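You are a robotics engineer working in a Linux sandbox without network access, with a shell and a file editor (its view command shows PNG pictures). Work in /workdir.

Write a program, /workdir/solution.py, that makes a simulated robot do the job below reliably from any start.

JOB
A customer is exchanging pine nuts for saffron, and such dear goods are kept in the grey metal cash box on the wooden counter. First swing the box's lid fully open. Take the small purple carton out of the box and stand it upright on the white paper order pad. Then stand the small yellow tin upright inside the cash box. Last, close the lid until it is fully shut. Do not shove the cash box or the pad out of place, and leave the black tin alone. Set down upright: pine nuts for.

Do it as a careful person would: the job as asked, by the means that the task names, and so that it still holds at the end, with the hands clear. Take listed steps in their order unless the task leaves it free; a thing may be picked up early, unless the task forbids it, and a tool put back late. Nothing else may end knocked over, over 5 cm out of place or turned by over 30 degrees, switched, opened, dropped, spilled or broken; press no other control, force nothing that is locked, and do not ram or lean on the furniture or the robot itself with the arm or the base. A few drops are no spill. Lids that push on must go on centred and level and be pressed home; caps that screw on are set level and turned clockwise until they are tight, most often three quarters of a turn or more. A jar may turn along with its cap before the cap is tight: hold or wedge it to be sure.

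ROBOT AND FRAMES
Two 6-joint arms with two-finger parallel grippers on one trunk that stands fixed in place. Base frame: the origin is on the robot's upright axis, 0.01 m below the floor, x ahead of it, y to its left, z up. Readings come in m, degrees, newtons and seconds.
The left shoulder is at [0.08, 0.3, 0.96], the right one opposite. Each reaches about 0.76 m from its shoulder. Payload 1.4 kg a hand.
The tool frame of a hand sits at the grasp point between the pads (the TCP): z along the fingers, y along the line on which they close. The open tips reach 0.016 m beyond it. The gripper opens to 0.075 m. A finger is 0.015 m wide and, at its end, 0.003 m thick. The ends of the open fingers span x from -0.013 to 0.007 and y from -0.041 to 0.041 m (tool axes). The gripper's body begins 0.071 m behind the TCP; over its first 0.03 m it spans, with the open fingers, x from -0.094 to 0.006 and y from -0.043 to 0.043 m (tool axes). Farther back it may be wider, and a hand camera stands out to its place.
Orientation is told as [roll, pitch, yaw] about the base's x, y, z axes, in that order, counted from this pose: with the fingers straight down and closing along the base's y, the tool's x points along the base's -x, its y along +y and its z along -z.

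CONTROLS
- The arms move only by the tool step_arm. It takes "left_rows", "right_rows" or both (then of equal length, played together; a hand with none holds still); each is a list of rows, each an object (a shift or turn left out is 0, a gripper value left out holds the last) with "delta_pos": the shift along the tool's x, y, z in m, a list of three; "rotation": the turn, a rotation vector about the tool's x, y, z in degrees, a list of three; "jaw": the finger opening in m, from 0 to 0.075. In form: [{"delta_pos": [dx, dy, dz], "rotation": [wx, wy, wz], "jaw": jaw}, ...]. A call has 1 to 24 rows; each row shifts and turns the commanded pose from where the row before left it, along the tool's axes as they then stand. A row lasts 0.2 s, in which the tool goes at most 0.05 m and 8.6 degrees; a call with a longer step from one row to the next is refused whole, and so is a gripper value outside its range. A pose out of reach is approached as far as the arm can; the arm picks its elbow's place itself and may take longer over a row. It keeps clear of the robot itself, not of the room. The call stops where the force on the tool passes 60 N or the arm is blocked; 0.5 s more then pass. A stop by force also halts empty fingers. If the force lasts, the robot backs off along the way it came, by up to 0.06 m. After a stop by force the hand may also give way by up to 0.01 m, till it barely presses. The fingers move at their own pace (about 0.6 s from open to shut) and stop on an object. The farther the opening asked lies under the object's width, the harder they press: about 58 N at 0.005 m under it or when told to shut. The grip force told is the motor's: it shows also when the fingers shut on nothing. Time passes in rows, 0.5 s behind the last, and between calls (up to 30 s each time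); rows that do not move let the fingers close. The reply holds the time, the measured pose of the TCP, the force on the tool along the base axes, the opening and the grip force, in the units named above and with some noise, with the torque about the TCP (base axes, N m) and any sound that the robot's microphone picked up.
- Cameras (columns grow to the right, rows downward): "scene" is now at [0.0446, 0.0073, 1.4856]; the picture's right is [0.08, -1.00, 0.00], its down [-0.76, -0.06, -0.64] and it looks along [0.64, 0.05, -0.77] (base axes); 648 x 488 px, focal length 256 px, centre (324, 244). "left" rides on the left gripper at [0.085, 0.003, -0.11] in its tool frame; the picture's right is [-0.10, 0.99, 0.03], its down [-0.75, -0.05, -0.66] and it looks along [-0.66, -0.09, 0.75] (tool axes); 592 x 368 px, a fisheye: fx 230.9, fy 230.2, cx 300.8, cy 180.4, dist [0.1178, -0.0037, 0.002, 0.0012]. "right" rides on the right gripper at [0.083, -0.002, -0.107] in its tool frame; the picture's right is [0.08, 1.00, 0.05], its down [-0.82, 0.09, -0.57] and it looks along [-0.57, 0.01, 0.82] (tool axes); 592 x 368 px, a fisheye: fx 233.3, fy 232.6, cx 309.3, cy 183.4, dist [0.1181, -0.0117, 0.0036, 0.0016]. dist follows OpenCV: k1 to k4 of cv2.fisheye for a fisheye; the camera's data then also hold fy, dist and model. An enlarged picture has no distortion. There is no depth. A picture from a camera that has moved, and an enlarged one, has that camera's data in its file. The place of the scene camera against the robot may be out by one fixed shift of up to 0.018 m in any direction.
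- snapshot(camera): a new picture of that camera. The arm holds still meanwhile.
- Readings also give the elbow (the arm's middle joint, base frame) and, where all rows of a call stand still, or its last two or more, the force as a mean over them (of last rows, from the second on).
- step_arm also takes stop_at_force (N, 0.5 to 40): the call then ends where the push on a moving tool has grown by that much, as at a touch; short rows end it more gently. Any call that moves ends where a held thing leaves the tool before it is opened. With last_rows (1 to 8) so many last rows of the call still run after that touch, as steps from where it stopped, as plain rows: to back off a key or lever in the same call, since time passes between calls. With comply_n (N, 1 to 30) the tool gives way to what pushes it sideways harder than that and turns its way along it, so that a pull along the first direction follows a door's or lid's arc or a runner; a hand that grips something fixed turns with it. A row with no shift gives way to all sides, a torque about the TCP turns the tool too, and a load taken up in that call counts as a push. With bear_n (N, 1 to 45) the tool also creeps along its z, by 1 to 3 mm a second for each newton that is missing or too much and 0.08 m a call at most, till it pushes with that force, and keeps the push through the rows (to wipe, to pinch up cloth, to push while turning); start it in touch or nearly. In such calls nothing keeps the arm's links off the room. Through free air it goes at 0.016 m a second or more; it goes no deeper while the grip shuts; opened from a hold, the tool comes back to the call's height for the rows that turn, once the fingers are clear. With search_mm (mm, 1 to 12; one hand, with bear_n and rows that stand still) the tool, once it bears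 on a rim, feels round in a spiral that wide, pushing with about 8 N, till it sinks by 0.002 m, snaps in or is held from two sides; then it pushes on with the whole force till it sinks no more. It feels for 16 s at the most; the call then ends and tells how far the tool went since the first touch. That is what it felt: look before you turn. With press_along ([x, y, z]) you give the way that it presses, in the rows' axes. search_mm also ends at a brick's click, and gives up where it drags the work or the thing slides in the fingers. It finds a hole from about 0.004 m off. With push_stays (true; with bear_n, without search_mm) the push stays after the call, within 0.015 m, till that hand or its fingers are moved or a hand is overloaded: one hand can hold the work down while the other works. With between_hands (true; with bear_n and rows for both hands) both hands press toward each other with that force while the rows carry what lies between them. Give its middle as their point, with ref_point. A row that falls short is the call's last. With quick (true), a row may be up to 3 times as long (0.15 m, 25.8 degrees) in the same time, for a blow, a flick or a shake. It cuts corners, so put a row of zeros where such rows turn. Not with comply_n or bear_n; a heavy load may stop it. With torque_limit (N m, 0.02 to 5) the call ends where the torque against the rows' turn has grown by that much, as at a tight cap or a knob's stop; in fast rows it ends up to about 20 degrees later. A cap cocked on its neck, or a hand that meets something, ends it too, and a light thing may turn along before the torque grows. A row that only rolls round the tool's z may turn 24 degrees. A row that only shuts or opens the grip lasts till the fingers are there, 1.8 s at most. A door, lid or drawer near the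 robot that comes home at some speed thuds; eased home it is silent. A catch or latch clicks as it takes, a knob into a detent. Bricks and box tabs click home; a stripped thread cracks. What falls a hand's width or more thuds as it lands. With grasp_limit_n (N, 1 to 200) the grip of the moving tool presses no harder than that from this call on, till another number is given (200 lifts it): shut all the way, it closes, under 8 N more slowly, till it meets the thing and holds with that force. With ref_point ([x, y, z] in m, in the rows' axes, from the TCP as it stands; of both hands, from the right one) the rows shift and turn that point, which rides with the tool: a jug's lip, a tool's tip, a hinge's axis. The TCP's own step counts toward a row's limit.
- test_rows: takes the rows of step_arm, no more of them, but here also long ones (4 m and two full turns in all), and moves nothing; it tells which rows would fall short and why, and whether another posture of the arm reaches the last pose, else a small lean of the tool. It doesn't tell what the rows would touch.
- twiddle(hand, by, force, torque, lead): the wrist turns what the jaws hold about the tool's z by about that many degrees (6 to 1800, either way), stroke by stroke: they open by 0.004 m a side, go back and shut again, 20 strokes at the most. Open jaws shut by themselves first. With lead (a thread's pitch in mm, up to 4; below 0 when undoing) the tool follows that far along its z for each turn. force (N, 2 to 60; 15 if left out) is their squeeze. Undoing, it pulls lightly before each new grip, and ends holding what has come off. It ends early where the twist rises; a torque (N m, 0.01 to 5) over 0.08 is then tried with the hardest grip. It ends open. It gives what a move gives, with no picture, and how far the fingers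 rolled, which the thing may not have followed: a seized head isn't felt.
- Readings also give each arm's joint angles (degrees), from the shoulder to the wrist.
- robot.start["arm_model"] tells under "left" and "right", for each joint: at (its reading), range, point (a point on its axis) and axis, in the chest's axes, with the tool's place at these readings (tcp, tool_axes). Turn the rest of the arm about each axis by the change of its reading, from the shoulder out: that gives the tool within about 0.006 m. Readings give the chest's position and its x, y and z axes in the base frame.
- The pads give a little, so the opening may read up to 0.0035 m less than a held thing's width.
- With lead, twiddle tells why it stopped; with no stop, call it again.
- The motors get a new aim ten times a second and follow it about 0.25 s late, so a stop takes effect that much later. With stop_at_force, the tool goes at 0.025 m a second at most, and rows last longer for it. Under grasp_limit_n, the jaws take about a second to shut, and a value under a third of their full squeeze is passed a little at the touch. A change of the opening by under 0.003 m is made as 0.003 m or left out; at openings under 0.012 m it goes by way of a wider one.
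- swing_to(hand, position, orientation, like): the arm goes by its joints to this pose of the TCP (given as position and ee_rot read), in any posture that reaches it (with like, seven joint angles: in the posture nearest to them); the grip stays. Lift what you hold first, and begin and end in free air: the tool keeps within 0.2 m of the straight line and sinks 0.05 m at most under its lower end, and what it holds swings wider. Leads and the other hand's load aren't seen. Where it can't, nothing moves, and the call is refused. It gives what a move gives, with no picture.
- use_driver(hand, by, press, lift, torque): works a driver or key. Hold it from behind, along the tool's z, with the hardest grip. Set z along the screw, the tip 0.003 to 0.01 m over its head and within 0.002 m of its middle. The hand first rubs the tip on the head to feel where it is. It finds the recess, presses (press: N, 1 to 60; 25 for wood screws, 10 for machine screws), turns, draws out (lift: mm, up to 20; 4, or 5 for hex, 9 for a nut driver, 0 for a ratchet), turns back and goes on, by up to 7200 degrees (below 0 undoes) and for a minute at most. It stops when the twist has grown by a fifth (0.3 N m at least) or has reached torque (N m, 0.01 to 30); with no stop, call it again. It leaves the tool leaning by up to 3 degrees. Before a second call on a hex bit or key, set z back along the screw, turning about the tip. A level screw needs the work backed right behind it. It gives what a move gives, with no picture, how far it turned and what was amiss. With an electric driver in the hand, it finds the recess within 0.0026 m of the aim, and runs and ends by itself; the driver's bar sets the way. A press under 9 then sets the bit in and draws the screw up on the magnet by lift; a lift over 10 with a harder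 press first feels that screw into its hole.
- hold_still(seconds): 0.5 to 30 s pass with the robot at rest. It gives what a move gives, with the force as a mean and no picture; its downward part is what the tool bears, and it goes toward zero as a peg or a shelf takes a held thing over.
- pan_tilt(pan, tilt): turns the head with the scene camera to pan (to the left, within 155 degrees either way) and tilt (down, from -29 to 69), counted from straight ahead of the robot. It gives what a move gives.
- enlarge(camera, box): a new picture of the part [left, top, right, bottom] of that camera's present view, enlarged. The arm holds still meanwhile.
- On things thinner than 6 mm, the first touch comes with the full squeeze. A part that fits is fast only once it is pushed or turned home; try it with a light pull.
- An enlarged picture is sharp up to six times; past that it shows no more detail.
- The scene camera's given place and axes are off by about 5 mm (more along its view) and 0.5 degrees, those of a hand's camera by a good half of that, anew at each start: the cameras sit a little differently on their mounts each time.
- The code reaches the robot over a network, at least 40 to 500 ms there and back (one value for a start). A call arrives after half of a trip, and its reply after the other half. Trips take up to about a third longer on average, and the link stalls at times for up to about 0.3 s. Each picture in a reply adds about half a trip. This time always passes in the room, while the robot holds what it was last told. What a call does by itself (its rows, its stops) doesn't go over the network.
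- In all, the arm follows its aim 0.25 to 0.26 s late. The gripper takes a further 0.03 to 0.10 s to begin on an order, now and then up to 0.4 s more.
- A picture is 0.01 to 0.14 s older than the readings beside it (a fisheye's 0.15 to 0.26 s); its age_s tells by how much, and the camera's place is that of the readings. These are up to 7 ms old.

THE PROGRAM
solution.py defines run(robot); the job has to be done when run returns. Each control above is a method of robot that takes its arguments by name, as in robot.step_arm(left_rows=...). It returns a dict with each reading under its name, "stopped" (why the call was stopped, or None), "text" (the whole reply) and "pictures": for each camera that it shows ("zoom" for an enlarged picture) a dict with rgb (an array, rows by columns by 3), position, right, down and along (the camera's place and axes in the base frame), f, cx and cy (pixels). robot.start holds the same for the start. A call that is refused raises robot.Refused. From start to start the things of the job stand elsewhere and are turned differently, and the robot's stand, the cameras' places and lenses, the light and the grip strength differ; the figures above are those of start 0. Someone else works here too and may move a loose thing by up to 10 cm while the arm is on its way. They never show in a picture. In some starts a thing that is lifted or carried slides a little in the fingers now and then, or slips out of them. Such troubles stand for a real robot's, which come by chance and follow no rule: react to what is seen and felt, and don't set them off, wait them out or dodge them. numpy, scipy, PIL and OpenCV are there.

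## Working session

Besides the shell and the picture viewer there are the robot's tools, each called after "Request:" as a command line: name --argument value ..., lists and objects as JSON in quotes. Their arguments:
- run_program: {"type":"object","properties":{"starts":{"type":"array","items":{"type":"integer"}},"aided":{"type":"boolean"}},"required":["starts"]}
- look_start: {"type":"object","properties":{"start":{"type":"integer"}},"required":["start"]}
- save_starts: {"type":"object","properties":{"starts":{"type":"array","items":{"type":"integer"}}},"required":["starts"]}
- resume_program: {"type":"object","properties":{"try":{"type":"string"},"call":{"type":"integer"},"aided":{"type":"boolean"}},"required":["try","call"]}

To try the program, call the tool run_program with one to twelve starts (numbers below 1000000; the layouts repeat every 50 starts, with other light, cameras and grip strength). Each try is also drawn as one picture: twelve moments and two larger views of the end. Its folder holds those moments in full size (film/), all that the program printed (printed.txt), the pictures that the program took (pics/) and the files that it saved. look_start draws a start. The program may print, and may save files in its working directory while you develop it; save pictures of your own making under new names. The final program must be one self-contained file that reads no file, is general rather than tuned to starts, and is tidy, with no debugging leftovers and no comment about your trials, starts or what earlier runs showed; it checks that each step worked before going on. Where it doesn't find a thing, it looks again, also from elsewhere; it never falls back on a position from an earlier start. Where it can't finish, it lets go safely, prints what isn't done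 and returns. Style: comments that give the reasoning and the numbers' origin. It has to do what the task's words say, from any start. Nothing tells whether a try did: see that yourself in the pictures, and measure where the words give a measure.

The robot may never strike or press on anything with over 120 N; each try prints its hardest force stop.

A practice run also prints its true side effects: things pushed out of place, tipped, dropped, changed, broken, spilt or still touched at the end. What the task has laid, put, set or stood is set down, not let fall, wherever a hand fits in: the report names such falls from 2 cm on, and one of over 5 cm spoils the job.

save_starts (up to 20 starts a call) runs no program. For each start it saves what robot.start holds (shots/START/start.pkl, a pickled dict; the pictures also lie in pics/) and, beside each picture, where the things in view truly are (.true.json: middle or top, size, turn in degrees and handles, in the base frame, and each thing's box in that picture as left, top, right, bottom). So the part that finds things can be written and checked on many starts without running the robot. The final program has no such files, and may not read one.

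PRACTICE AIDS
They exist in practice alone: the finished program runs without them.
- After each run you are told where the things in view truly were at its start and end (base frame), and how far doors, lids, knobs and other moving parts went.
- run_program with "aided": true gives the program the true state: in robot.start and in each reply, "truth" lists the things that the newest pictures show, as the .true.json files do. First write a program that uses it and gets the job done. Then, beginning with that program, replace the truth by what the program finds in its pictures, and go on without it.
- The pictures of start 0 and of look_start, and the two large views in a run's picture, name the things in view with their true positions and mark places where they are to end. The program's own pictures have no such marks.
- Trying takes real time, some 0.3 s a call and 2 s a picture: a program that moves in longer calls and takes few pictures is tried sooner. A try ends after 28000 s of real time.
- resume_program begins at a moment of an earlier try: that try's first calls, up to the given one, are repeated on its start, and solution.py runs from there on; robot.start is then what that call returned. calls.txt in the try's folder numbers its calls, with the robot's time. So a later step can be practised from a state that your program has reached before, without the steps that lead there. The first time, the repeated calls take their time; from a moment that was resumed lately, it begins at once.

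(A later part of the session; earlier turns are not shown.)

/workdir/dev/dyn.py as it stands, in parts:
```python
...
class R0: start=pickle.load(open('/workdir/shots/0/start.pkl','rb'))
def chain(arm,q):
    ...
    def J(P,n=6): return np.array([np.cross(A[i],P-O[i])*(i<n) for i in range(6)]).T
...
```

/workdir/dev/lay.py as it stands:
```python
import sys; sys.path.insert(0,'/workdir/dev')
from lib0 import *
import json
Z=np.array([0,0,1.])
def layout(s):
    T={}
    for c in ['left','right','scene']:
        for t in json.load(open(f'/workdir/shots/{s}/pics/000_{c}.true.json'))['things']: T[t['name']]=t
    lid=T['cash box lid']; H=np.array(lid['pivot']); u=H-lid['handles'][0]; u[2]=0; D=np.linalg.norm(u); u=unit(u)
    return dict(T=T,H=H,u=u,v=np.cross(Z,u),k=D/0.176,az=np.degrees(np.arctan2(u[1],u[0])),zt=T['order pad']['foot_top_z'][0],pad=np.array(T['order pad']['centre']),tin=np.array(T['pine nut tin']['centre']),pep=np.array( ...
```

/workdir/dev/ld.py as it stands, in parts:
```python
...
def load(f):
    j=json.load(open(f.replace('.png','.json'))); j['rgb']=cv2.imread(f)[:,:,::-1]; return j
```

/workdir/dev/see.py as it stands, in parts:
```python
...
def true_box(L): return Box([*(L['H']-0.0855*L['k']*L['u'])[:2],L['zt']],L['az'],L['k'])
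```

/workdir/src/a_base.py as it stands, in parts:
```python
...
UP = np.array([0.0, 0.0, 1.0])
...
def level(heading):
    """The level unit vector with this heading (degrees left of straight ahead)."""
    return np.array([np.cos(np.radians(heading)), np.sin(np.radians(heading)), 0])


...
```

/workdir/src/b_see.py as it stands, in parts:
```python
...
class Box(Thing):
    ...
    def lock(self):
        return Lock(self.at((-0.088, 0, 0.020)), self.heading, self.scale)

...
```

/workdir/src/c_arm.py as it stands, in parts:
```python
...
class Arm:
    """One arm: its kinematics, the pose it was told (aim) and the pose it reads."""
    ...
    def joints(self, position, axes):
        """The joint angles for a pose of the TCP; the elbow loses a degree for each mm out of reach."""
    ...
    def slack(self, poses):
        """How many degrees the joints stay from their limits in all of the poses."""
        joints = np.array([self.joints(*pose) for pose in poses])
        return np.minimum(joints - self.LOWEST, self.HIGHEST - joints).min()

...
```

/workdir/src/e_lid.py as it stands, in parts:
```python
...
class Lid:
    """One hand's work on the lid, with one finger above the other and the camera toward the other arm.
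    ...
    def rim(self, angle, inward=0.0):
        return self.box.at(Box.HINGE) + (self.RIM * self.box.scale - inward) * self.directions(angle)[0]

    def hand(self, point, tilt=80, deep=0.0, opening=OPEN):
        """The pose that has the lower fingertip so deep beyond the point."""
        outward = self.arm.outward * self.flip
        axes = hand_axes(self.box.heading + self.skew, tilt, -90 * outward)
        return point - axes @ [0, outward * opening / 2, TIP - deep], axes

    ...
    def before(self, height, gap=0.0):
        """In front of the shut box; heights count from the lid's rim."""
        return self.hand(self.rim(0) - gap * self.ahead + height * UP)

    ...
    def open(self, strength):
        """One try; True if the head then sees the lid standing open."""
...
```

```bash
cd /workdir && cat src/f_carry.py; cat dev/dbg.py dev/x_lib.py dev/x_nail.py dev/x_hold.py dev/l.sh dev/g.sh dev/w.py
```

```text
# ---------------------------------------------------------------- carrying things

BITE = 0.022                # the TCP goes this far below a thing's top: above its middle, so that it hangs plumb
LIFT = 0.085                # carried things clear the tins and the box's wall (0.06) though the arm sags


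TILTS = (10, 18, 25, 32, 39, 45, 50, 55)     # beyond 55 degrees the hand's camera would touch the counter

# A stance is the TCP's x, y and z with the hand's heading and tilt.
Grip = namedtuple("Grip", "cost arm stance width opening")


def pose_of(stance):
    return stance[:3], hand_axes(*stance[3:])


def shifted(stance, by):
    return stance + [*by, 0, 0]


def grip_stance(thing, heading, tilt):
    """The fingers reach 4 mm past the thing's axis, so that a short aim still grips it."""
    return np.array([*(thing.foot + (thing.height - BITE) * UP + 0.004 * level(heading)), heading, tilt])


def within_reach(arm, stance):
    return np.array([*arm.reachable(*pose_of(stance)), *stance[3:]])


class Room:
    """What stands on the counter, as a cloud of points, and how a hand can get in between."""

    def __init__(self, view, box, solids, harmless):
        """solids and harmless are lists of the points of known things."""
        heights = COUNTER + np.arange(0, 0.25, 0.03)
        nearest = min(points[:, 0].min() for points in solids + harmless)
        bare = cv2.blur(view.wood * ramp(view.light, -1.1, -0.7), (5, 5))
        # Unknown things stand where neither wood nor a known thing shows. They are as high
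        # as a tin at least, and may reach up for as long as no wood shows behind them.
        points = grid(np.arange(nearest - 0.05, 0.85, 0.012), np.arange(-0.55, box.foot[1], 0.012), heights)
        filled = view.sample(bare, points) < 0.45
        for known in solids + harmless:
            screen = Screen(view.eye, known.mean(0))
            filled[filled] = beyond_outline(screen.hull(known), screen.flat(points[filled])) > 0.008
        columns = np.logical_and.accumulate(filled.reshape(-1, len(heights)), axis=1)
        columns[:, :3] = columns[:, :1]
        self.points = np.vstack([points[columns.ravel()], *solids])
        disc = np.array([radius * level(angle) for radius in (0.015, 0.035, 0.055) for angle in range(0, 360, 20)])
        spots = grid(np.arange(nearest - 0.06, 0.62, 0.04), np.arange(-0.3, box.foot[1], 0.04), [COUNTER])
        self.free_spots = spots[(view.sample(bare, spots[:, None] + disc) > 0.5).all(1)]

    def strain(self, arm, stance, opening):
        """The cost of going down to a stance: joints near their limits, things near the hand, awkward angles."""
        bearing, own = arm.bearing_of(stance[:3]), shifted(stance, arm.offset)
        slack = arm.slack([pose_of(shifted(own, 0.025 * UP))])
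        if slack < 2:
            return np.inf
        high = within_reach(arm, shifted(own, LIFT * UP))
        slack = min(slack, arm.slack([pose_of(own), pose_of(high)]))
        if slack < 2:
            return np.inf
        spare = arm.slack([pose_of(shifted(own, 0.025 * UP + 0.02 * level(bearing)))])
        near = self.points[np.linalg.norm(self.points - stance[:3], axis=1) < 0.3] + arm.offset
        gap = min(hand_gap(near, *pose_of(each), opening) for each in (own, high))
        return (8 * ramp(slack, 8, 0) + 12 * ramp(spare, 5, -20) + 10 * ramp(gap, 0.025, 0)
                + 3000 * max(0.004 - gap, 0) + 0.2 * abs(stance[4] - 25) + 0.04 * abs(stance[3] - bearing))

    def grips(self, arms, things):
        """For each arm, tilt and gripped width: the cheapest grip on any of the things, the first being preferred."""
        best = {}
        for arm, thing, tilt in product(arms, things, TILTS):
            bearing = arm.bearing_of(thing.foot)
            for heading, width in thing.holds():
                stance = grip_stance(thing, bearing + wrap(heading - bearing), tilt)
                # Wide jaws forgive more error of aim, narrow ones fit in beside a wall.
                for opening in {min(width + play, OPEN) for play in (0.012, 0.026)}:
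                    cost = (self.strain(arm, stance, opening) + 400 * (width + 0.026 - opening)
                            + 100 * np.linalg.norm(thing.foot - things[0].foot))
                    if cost < (best[arm, tilt, width].cost if (arm, tilt, width) in best else np.inf):
                        best[arm, tilt, width] = Grip(cost, arm, stance, width, opening)
        return best

    def plan(self, arms, thing, goals, stops):
        """The grips with which to take the thing and to set it down.

        It goes to one of the goals, or else to a stop from which the other
        hand, or the same in a better posture, can take it on. The hand's tilt
        has to stay the same on the way, as the thing is to stay upright.
        """
        def standing(spots):
            return self.grips(arms, [type(thing)(spot, heading, thing.scale)
                                     for spot in spots for heading in thing.headings])

        def trip(starts, ends):
            return min(((starts[key].cost + ends[key].cost, starts[key], ends[key]) for key in starts if key in ends),
                       key=lambda option: option[0], default=(np.inf, None, None))

        here, there = self.grips(arms, [thing]), standing(goals)
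        best = trip(here, there)
        self.info = f"direct {best[0]:.0f}"
        for stop in stops if best[0] > 40 else ():
            between = standing([stop])
            first = trip(here, between)
            cost = first[0] + trip(between, there)[0] + 10
            if cost < best[0]:
                best = cost, *first[1:]
                self.second = trip(between, there)
        return best

    def go(self, arm, end, **options):
        """Move through the air to a stance, drawing the hand in on the way as far as keeps it clear."""
        heading, fingers = heading_of(np.cross(arm.aim_axes[:, 1], UP)), arm.aim_axes[:, 2]
        start = np.array([*arm.aim, heading, heading_of((-fingers[2], fingers @ level(heading)))])

        def path(pulls):
            corners = [start, *(shifted(stance, -pull * level(arm.bearing_of(stance[:3])))
                                for stance, pull in zip((start, end), pulls)), end]
            return [within_reach(arm, stance) for first, second in zip(corners, corners[1:])
                    for stance in np.linspace(first, second, 1 + int(np.ceil(
                        max(abs(second - first) / [0.02, 0.02, 0.02, 7, 7]))))[1:]]

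        def risk(stances):
            poses = [pose_of(stance) for stance in stances]
            gaps = np.array([hand_gap(self.points + arm.offset, *pose, OPEN) for pose in poses])
            return (np.maximum(1 - gaps / 0.04, 0) ** 2).sum() + 0.01 * len(poses) + max(-arm.slack(poses), 0) * 100

        stances = min(map(path, product((0, 0.05, 0.1, 0.16), repeat=2)), key=risk)
        say("go", len(stances), risk(stances))
        return arm.follow([pose_of(stance) for stance in stances], **options)


class Errand:
    """Takes one thing with one hand and stands it elsewhere."""

    def __init__(self, room, thing, take, put):
        self.room, self.thing, self.take, self.put, self.arm = room, thing, take, put, take.arm

    def do(self):
        arm = self.arm
        if self.pick_up():
            self.set_down()
        self.room.go(arm, arm.home, jaw=OPEN)

    def sight(self, expected, reach):
        """Where the hand's camera sees the thing, or None."""
        view = self.arm.look()
        image = expected.colour(view)
        score, seen = expected.best_shift(view, image, np.array([level(self.take.stance[3] + 90), UP]), reach)
        seen, share = seen.fitted(view, image, (0.02, 0.02, 0.02, 2, 0.01))
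        note("hand", view, seen, share)
        say("sight", (seen.foot - expected.foot) * 1000, seen.heading - expected.heading, score, share)
        return type(seen)(seen.foot, expected.heading, expected.scale) if score > 0.2 and share > 0.15 else None

    def over(self, thing, height):
        return shifted(grip_stance(thing, *self.take.stance[3:]), height * UP)

    def rise(self, stance):
        """Go straight up from where the hand is, as far as the reach lets it."""
        arm = self.arm
        low = np.array([*arm.aim[:2], arm.position[2], *stance[3:]])
        return arm.follow([pose_of(within_reach(arm, shifted(low, height * UP)))
                           for height in np.linspace(0.01, LIFT + 0.01, 6)], step=0.01)

    def pick_up(self):
        """False if it has to be planned anew."""
        arm, take = self.arm, self.take
        seen = self.thing.moved(arm.offset)
        self.room.go(arm, self.over(seen, LIFT), jaw=take.opening)
        seen = self.sight(seen, 0.045)
        if seen is None:
            return False
        # A large difference from the head's view means that the thing has been moved, unless it repeats.
        offset = seen.foot - self.thing.foot
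        surprise = min(np.linalg.norm((offset - known)[:2]) for known in (arm.offset, arm.doubted_offset))
        arm.doubted_offset = offset
        say("offset", offset * 1000)
        if surprise > 0.028:
            return False
        arm.offset = offset
        if arm.slack([pose_of(shifted(grip.stance, offset + 0.02 * UP)) for grip in (take, self.put)]) < 0:
            return False
        across = level(take.stance[3] + 90)
        # The jaws open only some mm wider than the carton is long; if a tip lands on it, try to either side.
        for aside in (0, 0.003, -0.003, 0.006, -0.006):
            arm.move(*pose_of(within_reach(arm, self.over(seen, 0.052))), step=0.01)
            seen = self.sight(seen, 0.02)
            if seen is None:
                return False
            target = self.over(seen, 0)[:3] + aside * across
            arm.settle(target, 0.001, across[None])
            if arm.lower(target, steer=0.6):
                break
        else:
            self.rise(take.stance)
            return False
        arm.offset = seen.foot - self.thing.foot
        say("down", (arm.position - target) * 1000)
        note("down", arm.look(), seen, 0)
        arm.set_jaws(0, grasp_limit_n=seen.squeeze)
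        say("gripped", arm.width, take.width)
        if abs(arm.width - take.width) > 0.009:
            arm.set_jaws(take.opening)
            self.rise(take.stance)
            return False
        return self.rise(take.stance) and self.holding()

    def holding(self):
        say("holding", self.arm.width)
        return self.arm.width > self.take.width - 0.012

    def set_down(self):
        arm = self.arm
        stance = shifted(self.put.stance, arm.offset)
        self.room.go(arm, shifted(stance, (LIFT + 0.01) * UP))
        if not self.holding():
            return
        arm.follow([pose_of(within_reach(arm, shifted(stance, height * UP))) for height in (0.07, 0.05)], step=0.01)
        if arm.lower(stance[:3] + 0.015 * UP, steer=0.6):
            arm.lower(stance[:3] - 0.03 * UP)
        say("standing", (arm.position - stance[:3]) * 1000)
        arm.shift(0.005 * UP)
        arm.set_jaws(self.put.opening)
        say("released")
        self.rise(stance)
        say("risen")




import pickle as _pk, traceback as _tb
np.set_printoptions(precision=3, suppress=True, linewidth=200)
_OUT, _T, _N, _LOG = [], {}, [0], []
def _state():
    l, b = _T.get('cash box lid'), _T.get('cash box')
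    if not l or not b: return ''
    _T.setdefault('_b0', b); d = (np.array(b['centre']) - _T['_b0']['centre']) * 1000
    s = f"lid {l['now']} box {d[0]:.0f},{d[1]:.0f} y{b['yaw'] - _T['_b0']['yaw']:.0f} t{b['tilt']}"
    for n in ('saffron carton', 'pine nut tin'):
        if n in _T:
            t = _T[n]; k = (t['centre'], t['tilt'], t['yaw'])
            if _T.get('_' + n) != k: s += f" {n.split()[-1]} {t['centre']} t{t['tilt']} y{t['yaw']:.0f}"
            _T['_' + n] = k
    return s
def say(*a):
    _LOG.append(f'#{_N[0]} ' + ' '.join(str(np.round(x, 3 if abs(x).max() < 2 else 1)) if isinstance(x, np.ndarray) else f'{x:.4g}' if isinstance(x, float) else str(x) for x in a) + ' || ' + _state())
def note(tag, view, thing, score):
    _OUT.append(dict(tag=tag, picture=view.picture, grey=view.grey, n=_N[0], truth=dict(_T), thing=thing and (type(thing).__name__, thing.foot, thing.heading, thing.scale)))
    if thing: say('see', tag, thing.foot, float(thing.heading), float(thing.scale), 'score', float(score))
class _Wrap:
    def __init__(s, robot): s.robot, s.start, s.Refused = robot, robot.start, robot.Refused; s.take(robot.start)
    def take(s, r): _T.update({t['name']: t for t in r.get('truth', []) if 'centre' in t})
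    def __getattr__(s, name):
        def f(**kw):
            r = getattr(s.robot, name)(**kw); _N[0] += 1; s.take(r)
            h = [l for l in r['text'].splitlines() if l.startswith('heard')]
            if r.get('stopped') or h: say('!!', r.get('stopped'), h)
            return r
        return f
_run = run
def run(robot):
    try: _run(_Wrap(robot))
    except Exception as e: print(repr(e)); _LOG.append(_tb.format_exc())
    finally:
        say('end'); _pk.dump(_OUT, open('out.pkl', 'wb')); open('log.txt', 'w').write('\n'.join(_LOG) + '\n')
def true_box():
    l=_T['cash box lid']; pv=np.array(l['pivot']); u=pv-l['handles'][0]; u[2]=0; b=_T['cash box']
    return Box([*b['centre'][:2],b['foot_top_z'][0]],heading_of(u),b['size'][0]/0.254)
def wrench(arm, position, axes, force, torque=np.zeros(3)):
    joints = arm.joints(position, axes); p0, R0 = arm.pose(joints); tau = []; torque=torque+np.cross(0.014*axes[:,2],force)
    for step in 0.01*np.eye(6):
        p, R = arm.pose(joints+step); tau.append(((p-p0)@force + np.radians(rotvec(R@R0.T))@torque)/np.radians(0.01))
    return arm.pose(np.clip(joints+np.degrees(np.array(tau)/arm.STIFFNESS),arm.LOWEST,arm.HIGHEST))
def both(robot, seq, **opt):
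    kw={}
    for goals in seq:
        for a,(p,R) in goals.items():
            kw.setdefault(a.side+'_rows',[]).append(dict(delta_pos=((p-a.aim)@a.aim_axes).tolist(),rotation=rotvec(a.aim_axes.T@R).tolist())); a.aim,a.aim_axes=p,R
    r=robot.step_arm(**kw,**opt)
    for a in goals: a.read(r)
    return r
def kk(): return np.r_[_T['cash box lid']['pivot'][0],_T['cash box lid']['handles'][0][0],_T['cash box']['centre'][0],_T['cash box lid']['centre'][0]].sum()
def zoom(robot,arm,box=(240,130,380,230)):
    arm.look(); note(arm.side,View(robot.enlarge(camera=arm.side,box=list(box))['pictures']['zoom']),None,0)
def run(robot):
    job=Job(robot); job.right.park(); job.left.park(); job.head.look(); A,B=job.left,job.right
    box=true_box(); spot=box.at((0.0,-0.06,0.087)); bx=hand_axes(B.bearing_of(spot),45); pb=spot-TIP*bx[:,2]
    B.travel(pb+0.06*UP,bx,jaw=0); B.move(pb,step=0.01); B.move(*wrench(B,pb,bx,-14*UP),step=0.01)
    for tilt,roll,w in ((24,-90,0),(40,-90,0),(30,0,0),(32,-45,0),(42,-90,OPEN)):
        box=true_box(); u=level(box.heading); ax=hand_axes(box.heading,tilt,roll); tipo=ax@[0,w/2,TIP]
        p=box.at((-0.0855,0.06,0.072 if roll else 0.068))-tipo
        A.travel(p+0.06*UP-0.03*u,ax,jaw=w); A.move(p-0.025*u,step=0.015); A.move(p+0.01*u,step=0.005); out=[]; z0=A.position[2]
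        for D in (0,1,2,3,4,5,6,7,8,10,12,14,17,20):
            F=(4+0.15*D)*u-D*UP; A.move(*wrench(A,A.position,A.axes,F,np.cross(w/2*ax[:,1],F)),step=0.005)
            out.append(f'{D}:{(A.position[2]+tipo[2]-box.foot[2])*1000:.1f}')
            if D==3: zoom(robot,A)
            if A.position[2]<z0-0.022: break
        print(tilt,roll,w,' '.join(out),_state()[:34])
        A.move(A.position,A.axes,step=0.01); A.move(p-0.03*u,ax,step=0.01); A.shift(0.06*UP)
TA,HA,RA,SK,TB,YB,ZA=56,-35,-64,22,78,0.024,0.045
def wrench(arm, position, axes, force, torque=np.zeros(3)):
    joints = arm.joints(position, axes); p0, R0 = arm.pose(joints); tau = []; torque=torque+np.cross(0.014*axes[:,2],force)
    for step in 0.01*np.eye(6):
        p, R = arm.pose(joints+step); tau.append(((p-p0)@force + np.radians(rotvec(R@R0.T))@torque)/np.radians(0.01))
    return arm.pose(np.clip(joints+np.degrees(np.array(tau)/arm.STIFFNESS),arm.LOWEST,arm.HIGHEST))
_SEEN=[]
def both(robot, seq, **opt):
    kw={}
    for goals in seq:
        for a,(p,R) in goals.items():
            kw.setdefault(a.side+'_rows',[]).append(dict(delta_pos=((p-a.aim)@a.aim_axes).tolist(),rotation=rotvec(a.aim_axes.T@R).tolist())); a.aim,a.aim_axes=p,R
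    t=robot.test_rows(**kw)['text']
    if 'fall short' in t: say('TEST',t[:300].replace('\n',' '))
    r=robot.step_arm(**kw,**opt)
    for a in goals: a.read(r)
    return r
def locate(lid):
    arm=lid.arm; arm.travel(*lid.before(0.07, 0.05), jaw=OPEN); arm.move(*lid.before(-0.005, 0.05)); lid.aim_at_lock(0.05)
    lid.touch_wall(0.04); arm.move(*lid.before(-0.03, 0.025), step=0.01); lid.aim_at_lock(0.024)
def pic(job,box,tag):
    v=job.head.close_up(box.at((-0.07,0.06,0.05)),0.45); note(tag,v,None,0)
def creep(job,box,arm):
    edge=job.head.rear_edge(box)
    for _ in range(24):
        arm.shift(0.004*level(box.heading))
        if np.correlate(job.head.rear_edge(box), edge, "full").argmax() - len(edge) + 1>=3: return
def run(robot):
    job=Job(robot); job.right.park(); job.left.park(); box=job.find(Box); A,B=job.left,job.right
    lb=Lid(job.arms,job.head,box); lb.arm,lb.skew=B,SK
    lb.flip=-1; u,v=level(box.heading),level(box.heading+90)
    ax=hand_axes(box.heading+HA,TA,RA); tipo=ax@[0,OPEN/2,TIP]; own=box
    top=own.at((-0.04,0.085,0.087))-tipo
    A.travel(top+0.07*UP,ax); A.move(top+0.035*UP,step=0.01); A.lower(top-0.04*UP); own=own.moved((A.position-top)[2]*UP); say('top',(A.position-top)*1000)
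    front=own.at((-0.085,0.085,0.05))-tipo
    A.follow([(own.at((-0.04,0.085,0.11))-tipo,ax),(front+0.045*UP-0.045*u,ax),(front-0.025*u,ax)],step=0.015); creep(job,box,A); say('front',(A.position-front)*1000)
    own=own.moved(((A.position-front)@u+0.004)*u)
    pa=own.at((-0.058,0.125,ZA))-tipo
    A.follow([(own.at(p)-tipo,ax) for p in ((-0.11,0.085,0.05),(-0.11,0.155,0.05),(-0.058,0.155,ZA))],step=0.012); A.settle(pa,0.002,np.array([u,UP]))
    locate(lb)
    bx=hand_axes(box.heading+lb.skew,TB,-90); pb=lb.rim(0)+0.006*UP+YB*v-TIP*bx[:,2]
    B.move(pb-0.02*u,bx,jaw=0.03,step=0.01); B.settle(pb,0.0015,UP[None]); B.shift(((pb-B.aim)@u+0.003)*u,step=0.005); say('at lip',(B.position-pb)*1000)
    B.set_jaws(0,grasp_limit_n=200); say('lip',B.width,(B.position-pb)*1000,B.joints(pb,bx)); pb=B.position; bx=B.axes
    def goal_b(P,L):
        R=turn(v,0.08*L); tip=pb+0.014*bx[:,2]
        return wrench(B,tip-0.014*R@bx[:,2],R@bx,L*UP+0.9*P*(v+0.1*u),0.02*L*v+0.015*L*u)
    for L in np.arange(3,16,1.0):
        both(robot,[{B:goal_b(0,L)}]); say('W',L,np.round((B.position-pb)*1000))
        if _T['cash box']['tilt']>2 or _T['cash box lid']['now']>2: break
    both(robot,[{B:goal_b(0,l)} for l in np.linspace(L,1,10)])
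    A.shift(-0.045*v,step=0.005)
    say('A at',(A.position-pa)*1000,A.joints(pa,ax)); pa=A.position; ax=A.axes; B.heard=''
    def goals(L):
        D=max(1.2*L-6,0.5*L); P=D/0.72+1; FA=P*(-v-0.1*u)-D*UP
        return {A:wrench(A,pa,ax,FA,np.cross(OPEN/2*ax[:,1],FA)),B:goal_b(P,L)}
    both(robot,[goals(l) for l in np.arange(2,11.0)]); base=10
    for L in range(12,36,2):
        new=min(L,14); r=both(robot,[goals(l) for l in [*np.linspace(base,L,(L-base)//2+1)[1:],L,L,*np.linspace(L,new,(L-new)//2+1)[1:]]]); base=new
        say('L',L,np.round((A.position-pa)*1000),np.round((B.position-pb)*1000),B.width*1000,np.round(rotvec(B.axes@bx.T),1))
        if _T['cash box lid']['now']>2.5 or _T['cash box']['tilt']>7 or B.width<0.003 or r['stopped']: break
    print('RES L',L,_state()[:50],B.width,A.width)
def felt(arm):
    q=arm.joints(arm.position,arm.axes); p0,R0=arm.pose(q); J=[]
    for step in 0.01*np.eye(6):
        p,R=arm.pose(q+step); J.append(np.r_[p+0.014*R[:,2]-p0-0.014*R0[:,2],np.radians(rotvec(R@R0.T))]/np.radians(0.01))
    w=np.linalg.solve(J,np.radians(arm.joints(arm.aim,arm.aim_axes)-q)*arm.STIFFNESS); return w[:3],w[3:]
# logs of a run (default: the last), without the lines that match a pattern
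cd /workdir; n=$1; [ "$n" = "-" ] && n=$(ls runs | tail -1 | cut -c1-3)
for r in runs/$n*; do echo "== $r"; grep -v '^ ' $r/log.txt | grep -v "${2:-see }" | sed 's/lid 105.0 box/B/; s/  */ /g; s/\[ /[/g; s/ \]/]/g' | cut -c1-${3:-190}; done
# logs of a run (default: the last), only the lines that match a pattern
cd /workdir; n=$1; [ "$n" = "-" ] && n=$(ls runs | tail -1 | cut -c1-3)
for r in runs/$n*; do echo "== $r"; grep -v '^ ' $r/log.txt | grep -E "$2" | sed 's/lid 105.0 box/B/; s/  */ /g; s/\[ /[/g; s/ \]/]/g' | sed "${4:-s/ carton \[.*//; s/ tin \[.*//}" | cut -c1-${3:-190}; done
from see import *
import see
o=pickle.load(open(f'runs/{sys.argv[1]}/out.pkl','rb')); cols=int(sys.argv[2]); I=[int(a) for a in sys.argv[3:]] or range(len(o)); ims=[]
for i in I:
    e=o[i]; v=View(e['picture']); t=e['thing'] and getattr(see,e['thing'][0])(*e['thing'][1:])
    im=draw(v,[t]); ims.append(im[::-1,::-1].copy() if v.eye[2]<1.4 else im)
w=min(592,1700//cols); mont(ims,'pics/m.png',cols,(w,int(w*0.68)),[f"{i} {o[i]['tag']}" for i in I])
```

View /workdir/start0/pics/000_scene.png

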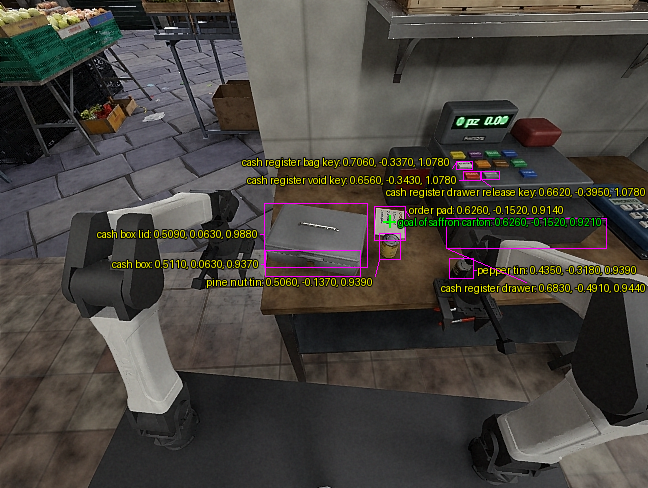

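```bash
cd /workdir && ls runs | tail -30; cat runs/072*/printed.txt | cut -c1-250; cat dev/dyn.py dev/t30.py; python - <<'E'
import json
d=json.load(open('shots/0/pics/000_scene.true.json'))
for t in (d if isinstance(d,list) else d.get('things',d)):
    if 'cash' in t['name']: print(t)
E
```

```text
063_start57
063_start64
063_start65
064_start57
064_start59
064_start64
064_start65
065_start64
066_start57
066_start59
066_start64
066_start65
067_start59
067_start60
067_start64
068_start60
068_start62
068_start64
069_start57
069_start59
069_start60
069_start64
069_start65
070_start60
070_start62
070_start65
071_start65
072_start65
073_start65
074_start65
24 -90 0 0:69.2 1:69.1 2:68.9 3:68.7 4:68.4 5:66.3 6:63.4 7:59.1 8:57.1 10:56.7 12:56.2 14:55.7 17:55.1 20:52.6 lid -0.0 box 0,0 y0 t0 carton [0.4
40 -90 0 0:62.2 1:61.9 2:61.6 3:61.3 4:61.1 5:60.7 6:60.7 7:60.5 8:60.2 10:59.7 12:59.2 14:58.3 17:53.7 20:52.5 lid -0.0 box 0,0 y0 t0 carton [0.4
30 0 0 0:64.8 1:64.6 2:64.4 3:64.2 4:64.2 5:63.9 6:63.8 7:63.9 8:63.7 10:63.4 12:62.8 14:59.8 17:36.0 lid -0.0 box 0,0 y0 t0
32 -45 0 0:67.2 1:67.0 2:66.1 3:64.2 4:58.0 5:56.1 6:55.9 7:55.6 8:55.4 10:55.1 12:54.8 14:54.2 17:53.8 20:52.9 lid -0.0 box 1,0 y0 t0
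42 -90 0.075 0:67.3 1:67.0 2:66.3 3:64.5 4:60.3 5:59.6 6:59.4 7:59.1 8:59.0 10:58.5 12:57.6 14:57.1 17:55.0 20:51.9 lid -0.0 box 1,0 y0 t0
# rough model of the arm's own lag (PD joints, point masses), to see how the fingertip strays in a quick move
from see import *
exec(open('/workdir/src/c_arm.py').read()+open('/workdir/src/e_lid.py').read())
class R0: start=pickle.load(open('/workdir/shots/0/start.pkl','rb'))
def chain(arm,q):
    out, across = level(q[0]), level(q[0] + 90)
    upper, fore, link = (turn(across, a) @ UP for a in np.cumsum(q[1:4]) - [0, arm.KINK, 0])
    sq=np.cross(across,link); p,ax=arm.pose(q)
    s=arm.base+arm.SHOULDER*out; e=s+arm.UPPER*upper; w=e+arm.FORE*fore; w2=w+arm.WRIST*link
    O=[arm.base,s,e,w,w2,w2]; A=[UP,across,across,across,-sq,ax[:,2]]
    M=[((s+e)/2,1.47,2),((e+w)/2,0.98,3),(w+0.06*link,0.47,4),(w2+0.04*ax[:,2],0.4,5),(w2+0.09*ax[:,2]+0.02*ax[:,0],0.7,6)]
    def J(P,n=6): return np.array([np.cross(A[i],P-O[i])*(i<n) for i in range(6)]).T
    H=np.diag([.032]*3+[.004]*3)+sum(m*J(P,n).T@J(P,n) for P,m,n in M)
    return p,ax,H,J
def fly(arm,start,poses,sign,T=0.9,kd=np.array([5,5,5,1.5,1.5,1.5]),load=None):
    P=[start]
    for p,a in poses:
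        p0,a0=P[-1]; P+=[((p0+p)/2,a0@from_rotvec(rotvec(a0.T@a)/2)),(p,a)]
    Q=np.radians([arm.joints(*x) for x in P]); q=Q[0].copy(); v=np.zeros(6); dt=0.004; tr=[]
    for t in np.arange(0,T,dt):
        qc=np.array([np.interp(t,np.arange(len(Q))*0.1,Q[:,i]) for i in range(6)])
        p,ax,H,J=chain(arm,np.degrees(q)); tip=p+TIP*ax[:,2]-sign*OPEN/2*ax[:,1]; tr.append(tip)
        tau=arm.STIFFNESS*(qc-q)
        if load is not None and tip[2]>load: tau=tau+J(tip).T@(-2.2*UP)
        v=np.linalg.solve(H+dt*np.diag(kd),H@v+dt*tau); q=q+dt*v
    return np.array(tr)
if __name__=='__main__':
  arm=Arm(R0,'left')
  for s in (0,3):
    box=true_things(layout(s)['T'])[Box]; ahead=level(box.heading); left=level(box.heading+90)
    for roll,tilt,skew,d,lean,pitch,hold in ((-90,80,-5,.09,.04,0,15),(-90,80,-5,.13,.04,0,15),(90,75,0,.149,.04,0,17),(90,75,0,.149,.12,0,25),(90,75,0,.149,.04,0,35),(90,75,0,.149,.1,0,38),(90,75,0,.149,.16,0,20),(90,75,0,.12,.08,0,20),(90,75,0,.11,.1,15,22),(90,75,0,.149,.15,15,30)):
        lid=Lid(box,arm,box.heading+skew,roll); st=lid.hand(lid.rim(0)-0.035*UP,tilt)
        top=(st[0]+d*unit(UP+lean*ahead),turn(left,pitch)@st[1]); h=lid.bearing(hold,lid.hand(lid.rim(hold),tilt-pitch/2),1.5)
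        tr=fly(arm,st,[top,h],np.sign(st[1][2,1]),load=lid.rim(0)[2])-box.at(HINGE)
        z=tr[:,2]; r=np.where(z>0,np.hypot(tr@ahead,z),-tr@ahead)-RIM*box.scale; n=z.argmax(); f=lambda a,zz:np.interp(zz,z[:n+1],a[:n+1],right=np.nan)
        zs=[0,.02,.04,.06,.08,.1]
        print(s,roll,tilt,d,lean,pitch,hold,'out',np.round(f(r,zs)*1000),f'max {r.max()*1000:.0f} min {r.min()*1000:.0f} side {(tr@left).min()*1000:.0f} {(tr@left).max()*1000:.0f} v {f(np.gradient(z)/.004,0):.2f} top {z.max():.3f}')
from dyn import *
arms=[Arm(R0,'left'),Arm(R0,'right')]
boxes=[true_box(layout(s)) for s in range(50)]
print(np.round([[*b.lock().foot[:2],b.heading] for b in boxes],2).T.min(1),np.round([[*b.lock().foot[:2],b.heading] for b in boxes],2).T.max(1))
kd=np.array([5,5,5,1.5,1.5,1.5])
for s in (7,15,10,14,9):
    box=boxes[s]; print('layout',s,np.round(box.lock().foot,3),box.heading)
    for arm in arms:
      for flip in (1,-1):
        for tilt in (80,88):
            out=[]
            for skew in (-15,0,15,30):
                lid=Lid(arms,None,box); lid.arm,lid.flip,lid.skew=arm,flip,skew*arm.outward
                pose=lid.hand(lid.rim(0),tilt); q=arm.joints(*pose); p,ax,H,J=chain(arm,q); j=J(lid.rim(0))[2]
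                sl=arm.slack([(pose[0]+z*UP,pose[1]) for z in (-0.045,0,0.11)])
                out.append(f'{skew:3d}: q5 {q[4]:3.0f} m {1/(j@np.linalg.solve(H+0.006*np.diag(kd),j)):.2f} c {1000*(j*j/arm.STIFFNESS).sum():.1f} sl {sl:3.0f}')
            print('  ',arm.side[0],f'{flip:2d}',tilt,' | '.join(out))
{'name': 'cash box lid', 'centre': [0.509, 0.063, 0.988], 'handles': [[0.423, 0.075, 0.971]], 'moves': 'turns', 'axis': [0.15, 0.99, 0.0], 'pivot': [0.597, 0.05, 0.965], 'now': -0.0, 'shut_open': [0.0, 105.0], 'box': [264, 203, 367, 267]}
{'name': 'cash box', 'centre': [0.511, 0.063, 0.937], 'size': [0.254, 0.171, 0.054], 'yaw': -98.0, 'tilt': 0, 'foot_top_z': [0.91, 0.964], 'box': [265, 250, 360, 276]}
{'name': 'cash register void key', 'centre': [0.656, -0.343, 1.078], 'handles': [[0.656, -0.343, 1.082]], 'moves': 'slides', 'axis': [0.0, 0.0, -1.0], 'now': -0.0, 'shut_open': [0.0, 0.004], 'box': [463, 171, 480, 180]}
{'name': 'cash register drawer release key', 'centre': [0.662, -0.395, 1.078], 'handles': [[0.662, -0.395, 1.082]], 'moves': 'slides', 'axis': [0.0, 0.0, -1.0], 'now': -0.0, 'shut_open': [0.0, 0.004], 'box': [481, 171, 499, 179]}
{'name': 'cash register drawer', 'centre': [0.683, -0.491, 0.944], 'handles': [[0.562, -0.506, 0.998]], 'moves': 'slides', 'axis': [-0.99, -0.12, 0.0], 'now': 0.0, 'shut_open': [0.0, 0.24], 'box': [446, 218, 606, 248]}
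{'name': 'cash register bag key', 'centre': [0.706, -0.337, 1.078], 'handles': [[0.706, -0.337, 1.082]], 'moves': 'slides', 'axis': [0.0, 0.0, -1.0], 'now': -0.0, 'shut_open': [0.0, 0.004], 'box': [456, 161, 472, 169]}
```

```bash
cd /workdir && cat dev/see.py | head -30; cat > dev/t31.py <<'E'
from dyn import *
arms=[Arm(R0,'left'),Arm(R0,'right')]
def lag(arm,pose,tip,F):
    q=arm.joints(*pose); p,ax,H,J=chain(arm,q); return q,np.degrees(J(tip).T@F/arm.STIFFNESS)
for s in range(50):
    box=true_box(layout(s)); u,v=level(box.heading),level(box.heading+90); line=f'{s:2d} {box.lock().foot[0]:.2f} {box.lock().foot[1]:5.2f} {box.heading:4.0f}'
    for A,B in (arms,arms[::-1]):
        lid=Lid(arms,None,box); lid.arm,lid.flip=B,-1; out=[]
        for skew in (-20,-10,0,10,20,30):
            lid.skew=skew*B.outward; tip=lid.rim(0)+0.02*A.outward*v
            pose=lid.hand(tip,85,0,0.01); q,l=lag(B,pose,tip,UP-0.3*u)
            room=np.where(l>0,B.HIGHEST-q,q-B.LOWEST); cap=(np.minimum(room,21)/abs(l)).min()
            sl=B.slack([pose,lid.before(-0.03,0.05),lid.before(0.05,0.05),lid.before(-0.03)])
            out.append(f'{cap:3.0f}' if sl>2 else '  -')
        line+=f' | B={B.side[0]} '+' '.join(out)
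        lid.arm,lid.flip=A,1; out=[]
        for skew in (0,-15,-30):
            lid.skew=skew*A.outward; tip=lid.rim(0)+0.06*A.outward*v
            pose=lid.hand(tip,42); q,l=lag(A,pose,tip,-UP+0.35*u)
            room=np.where(l>0,A.HIGHEST-q,q-A.LOWEST); cap=(np.minimum(room,21)/abs(l)).min()
            out.append(f'{cap:3.0f}({q[5]:4.0f})')
        line+=' A '+' '.join(out)
    print(line)
E
cd dev && python t31.py
```

```text
import sys,pickle,json; sys.path.insert(0,'/workdir/dev')
from lay import layout
from mont import mont
exec(open('/workdir/src/a_base.py').read()+open('/workdir/src/b_see.py').read())
np.set_printoptions(precision=2,suppress=True,linewidth=220)
def true_things(T):
    o={}
    for n,K,d in(('cash box',Box,90),('order pad',Pad,90),('pine nut tin',Tin,0),('saffron carton',Carton,90)):
        if n in T:
            t=T[n]; o[K]=K([*t['centre'][:2],t['foot_top_z'][0]],wrap(t['yaw']+d,180),sum(t['size'])/sum(K.size) if K is not Box else t['size'][0]/0.254)
    return o
def draw(view,things,im=None,col=(0,255,0),k=1,pts=None):
    if im is None: im=cv2.resize((255*(view.picture['rgb'][:,:,::-1]/255.)**0.75).astype(np.uint8),None,fx=k,fy=k,interpolation=cv2.INTER_CUBIC)
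    for t in things:
        if t is None: continue
        s=Screen(view.eye,t.middle); P=s.solid(along_outline(t.outline(s),200)[0]); uv=(np.array(view.pixels(P)).T+0.5)*k-0.5
        cv2.polylines(im,[np.int32(np.clip(uv,-9999,9999)*16)],True,col,1,cv2.LINE_AA,4)
    if pts is not None:
        for p in (np.array(view.pixels(pts)).T+0.5)*k-0.5: cv2.circle(im,tuple(np.int32(p*16)),16,(0,0,255),-1,cv2.LINE_AA,4)
    return im
def true_box(L): return Box([*(L['H']-0.0855*L['k']*L['u'])[:2],L['zt']],L['az'],L['k'])
 0 0.43  0.07   -8 | B=r  26  34  34   -   -   - A  48( -99)  59( -85)  43( -70) | B=l  13  18  23  30  41  13 A  47( 137)  38( 119)  37( 103)
 1 0.44  0.04    6 | B=r  18  22  28  39  20   - A  44(-119)  42(-103)  49( -88) | B=l  21  26  34  31   6   - A  44( 114)  44(  99)  47(  85)
 2 0.52  0.19  -13 | B=r  26   -   -   -   -   - A  65( -80)  52( -66)  43( -51) | B=l  12  13  14  18  22  28 A  -3( 144)  37( 126)  34( 110)
 3 0.43  0.12    1 | B=r  22  28  38  21   -   - A  47(-103)  55( -87)  44( -73) | B=l   8  14  24  36  25   5 A  45( 129)  39( 112)  40(  98)
 4 0.57  0.17    0 | B=r  19  23   -   -   -   - A  52( -93)  56( -79)  43( -65) | B=l  15  16  18  22  28  39 A  10( 123)  28( 108)  31(  94)
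 5 0.37  0.06   14 | B=r  18  23  29  41  16   - A  46(-133)  39(-114)  40( -97) | B=l  27  39  20   -   -   - A  44( 114)  45(  98)  47(  84)
 6 0.43  0.02   21 | B=r  15  17  20  25  34  28 A  49(-144)  37(-124)  35(-107) | B=l  30  43  13   -   -   - A  49(  97)  58(  83)  43(  69)
 7 0.50  0.02    5 | B=r  17  20  24  32  36  10 A  44(-115)  44(-100)  48( -86) | B=l  19  22  29  40  18   - A  45( 110)  47(  95)  46(  81)
 8 0.45  0.03    9 | B=r  17  20  25  34  32   8 A  44(-123)  41(-106)  45( -91) | B=l  21  27  37  25   4   - A  45( 109)  47(  95)  46(  81)
 9 0.48  0.01  -12 | B=r  22  28  39  19   -   - A  47(-101)  56( -87)  44( -73) | B=l  16  18  21  27  36  23 A  45( 128)  39( 111)  41(  97)
10 0.47  0.06  -10 | B=r  24  31  46  11   -   - A  49( -97)  58( -83)  43( -69) | B=l  12  16  21  26  36  25 A  46( 135)  38( 117)  38( 102)
11 0.54  0.19   -6 | B=r  22   -   -   -   -   - A  58( -85)  53( -71)  42( -57) | B=l  13  14  17  20  24  32 A   6( 134)  36( 118)  37( 103)
12 0.48 -0.00   -9 | B=r  21  26  35  29   6   - A  46(-105)  51( -91)  45( -77) | B=l  16  19  23  29  42  16 A  44( 123)  40( 107)  44(  93)
13 0.47  0.07   17 | B=r  16  18  21  27  37  23 A  45(-127)  40(-110)  42( -95) | B=l  23  30  42  15   -   - A  47( 103)  53(  89)  44(  76)
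14 0.47 -0.04    5 | B=r  16  19  24  31  40  12 A  44(-125)  40(-109)  42( -94) | B=l  21  27  36  27   -   - A  46( 104)  52(  90)  44(  76)
15 0.41  0.13   -1 | B=r  24  31  44  12   -   - A  47(-101)  58( -85)  43( -71) | B=l   8  14  24  36  25   5 A  46( 134)  38( 116)  38( 101)
16 0.47 -0.01   -7 | B=r  21  26  35  29   6   - A  45(-108)  49( -93)  45( -79) | B=l  17  20  25  32  35   9 A  44( 123)  41( 106)  45(  92)
17 0.51  0.07    0 | B=r  19  23  29  40  17   - A  46(-104)  52( -90)  45( -76) | B=l  16  19  23  30  42  15 A  44( 119)  42( 104)  47(  90)
18 0.50  0.09    0 | B=r  19  23  30  42   -   - A  47(-103)  53( -89)  44( -75) | B=l  16  19  23  29  42  16 A  44( 121)  41( 105)  45(  91)
19 0.49  0.10   14 | B=r  17  19  23  29  40  17 A  44(-118)  43(-102)  49( -88) | B=l  20  25  33  36   8   - A  45( 107)  49(  93)  46(  80)
20 0.49  0.02    2 | B=r  18  21  27  36  26   5 A  44(-114)  45( -99)  47( -85) | B=l  18  22  28  38  21   - A  44( 113)  45(  98)  47(  84)
21 0.52  0.10    1 | B=r  19  23  29  40   -   - A  47(-102)  54( -88)  44( -74) | B=l  15  18  22  28  40  18 A  44( 120)  41( 105)  46(  91)
22 0.49  0.08   11 | B=r  17  19  24  31  42  13 A  44(-117)  43(-101)  48( -87) | B=l  20  24  32  41  11   - A  45( 109)  47(  95)  46(  81)
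23 0.47 -0.03   -4 | B=r  19  23  30  42  14   - A  44(-113)  45( -98)  47( -84) | B=l  18  21  27  37  23   5 A  44( 115)  44( 100)  48(  86)
24 0.46  0.07   -1 | B=r  21  26  35  30   -   - A  46(-105)  52( -90)  45( -76) | B=l  14  20  25  33  32   8 A  44( 125)  40( 109)  43(  94)
25 0.48  0.02    6 | B=r  17  20  25  33  35   9 A  44(-119)  42(-103)  48( -89) | B=l  20  24  32  40  10   - A  45( 109)  48(  94)  46(  81)
26 0.50  0.15   -2 | B=r  21  26  35   -   -   - A  51( -93)  56( -79)  43( -65) | B=l   9  11  17  24  32  35 A  45( 129)  39( 113)  39(  99)
27 0.43 -0.09    4 | B=r  12  17  24  32  36  10 A  46(-133)  38(-115)  38(-100) | B=l  23  30  43  13   -   - A  47( 101)  56(  86)  44(  72)
28 0.48  0.03    6 | B=r  18  21  26  34  30   7 A  44(-118)  43(-102)  49( -88) | B=l  20  24  31  42  11   - A  45( 111)  46(  96)  46(  82)
29 0.57  0.09    8 | B=r  16  18  22  27  37   - A  45(-109)  47( -95)  46( -81) | B=l  17  20  24  31  39  11 A  45( 108)  48(  94)  46(  81)
30 0.47  0.15  -21 | B=r  35   -   -   -   -   - A  71( -76)  52( -62)  43( -46) | B=l   7   7   8  12  18  28 A  39( 159)  38( 138)  32( 121)
31 0.50  0.10  -13 | B=r  25  33  38   -   -   - A  55( -89)  54( -75)  42( -61) | B=l  13  15  18  21  27  38 A  47( 139)  37( 121)  35( 106)
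32 0.50  0.04  -18 | B=r  26  35  32   -   -   - A  53( -91)  55( -77)  43( -63) | B=l  13  15  18  22  27  38 A  48( 140)  37( 122)  36( 106)
33 0.48  0.01   21 | B=r  15  16  19  23  29  41 A  47(-139)  38(-120)  36(-104) | B=l  26  35  29   -   -   - A  51(  94)  56(  81)  43(  67)
34 0.45 -0.01    8 | B=r  17  20  24  32  36  10 A  45(-128)  39(-111)  41( -96) | B=l  22  29  40  18   -   - A  46( 106)  51(  91)  45(  77)
35 0.43  0.05   -2 | B=r  21  27  37  24   4   - A  45(-109)  48( -94)  45( -80) | B=l  13  21  28  39  20   4 A  44( 125)  40( 109)  43(  94)
36 0.48  0.11   -2 | B=r  21  26  34  32   -   - A  48( -99)  58( -85)  43( -71) | B=l  13  18  22  28  39  19 A  45( 126)  39( 110)  41(  96)
37 0.41  0.05    9 | B=r  19  22  29  40  18   - A  44(-124)  41(-107)  45( -91) | B=l  23  29  41  16   -   - A  44( 114)  45(  99)  47(  84)
38 0.44 -0.02   15 | B=r  13  17  21  27  37  22 A  48(-140)  38(-121)  36(-104) | B=l  27  37  26   -   -   - A  48(  98)  58(  84)  43(  70)
39 0.45  0.00    7 | B=r  17  20  25  34  31   8 A  44(-124)  40(-108)  44( -93) | B=l  21  27  37  24   4   - A  45( 108)  48(  93)  46(  80)
40 0.45  0.08  -13 | B=r  27  37  25   -   -   - A  51( -93)  56( -79)  43( -65) | B=l  10  13  19  25  34  30 A  48( 142)  37( 123)  35( 107)
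41 0.43  0.02  -14 | B=r  28  38  23   -   -   - A  48(-100)  57( -86)  44( -72) | B=l  14  18  22  29  40  17 A  48( 140)  38( 121)  36( 105)
42 0.47  0.12    3 | B=r  20  24  31  44   -   - A  46(-103)  53( -89)  44( -74) | B=l  12  18  24  32  35   9 A  44( 122)  41( 106)  44(  92)
43 0.53 -0.05    6 | B=r  16  17  20  25  33  31 A  44(-123)  40(-107)  43( -93) | B=l  20  24  32  41   -   - A  48(  99)  57(  86)  44(  72)
44 0.57  0.18   -6 | B=r  21   -   -   -   -   - A  58( -86)  54( -72)  42( -58) | B=l  15  15  17  19  23  30 A  -0( 131)  22( 115)  31( 101)
45 0.47  0.04  -20 | B=r  29  40  18   -   -   - A  53( -91)  55( -77)  43( -63) | B=l  13  15  18  22  28  39 A  50( 145)  37( 126)  34( 109)
46 0.51  0.07   -3 | B=r  20  24  32  40   -   - A  47(-101)  55( -87)  44( -73) | B=l  15  18  22  28  38  20 A  44( 123)  40( 107)  44(  93)
47 0.52  0.15  -23 | B=r  33   -   -   -   -   - A  63( -75)  52( -60)  44( -45) | B=l   9   8   9  12  17  24 A   4( 157)  38( 136)  32( 119)
48 0.44  0.03   -1 | B=r  20  25  33  35   8   - A  44(-112)  46( -97)  46( -82) | B=l  17  22  29  40  17   3 A  44( 121)  41( 105)  46(  90)
49 0.46  0.01   12 | B=r  16  19  22  28  40  18 A  45(-129)  39(-112)  40( -97) | B=l  23  30  42  15   -   - A  47( 103)  53(  89)  44(  75)
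```

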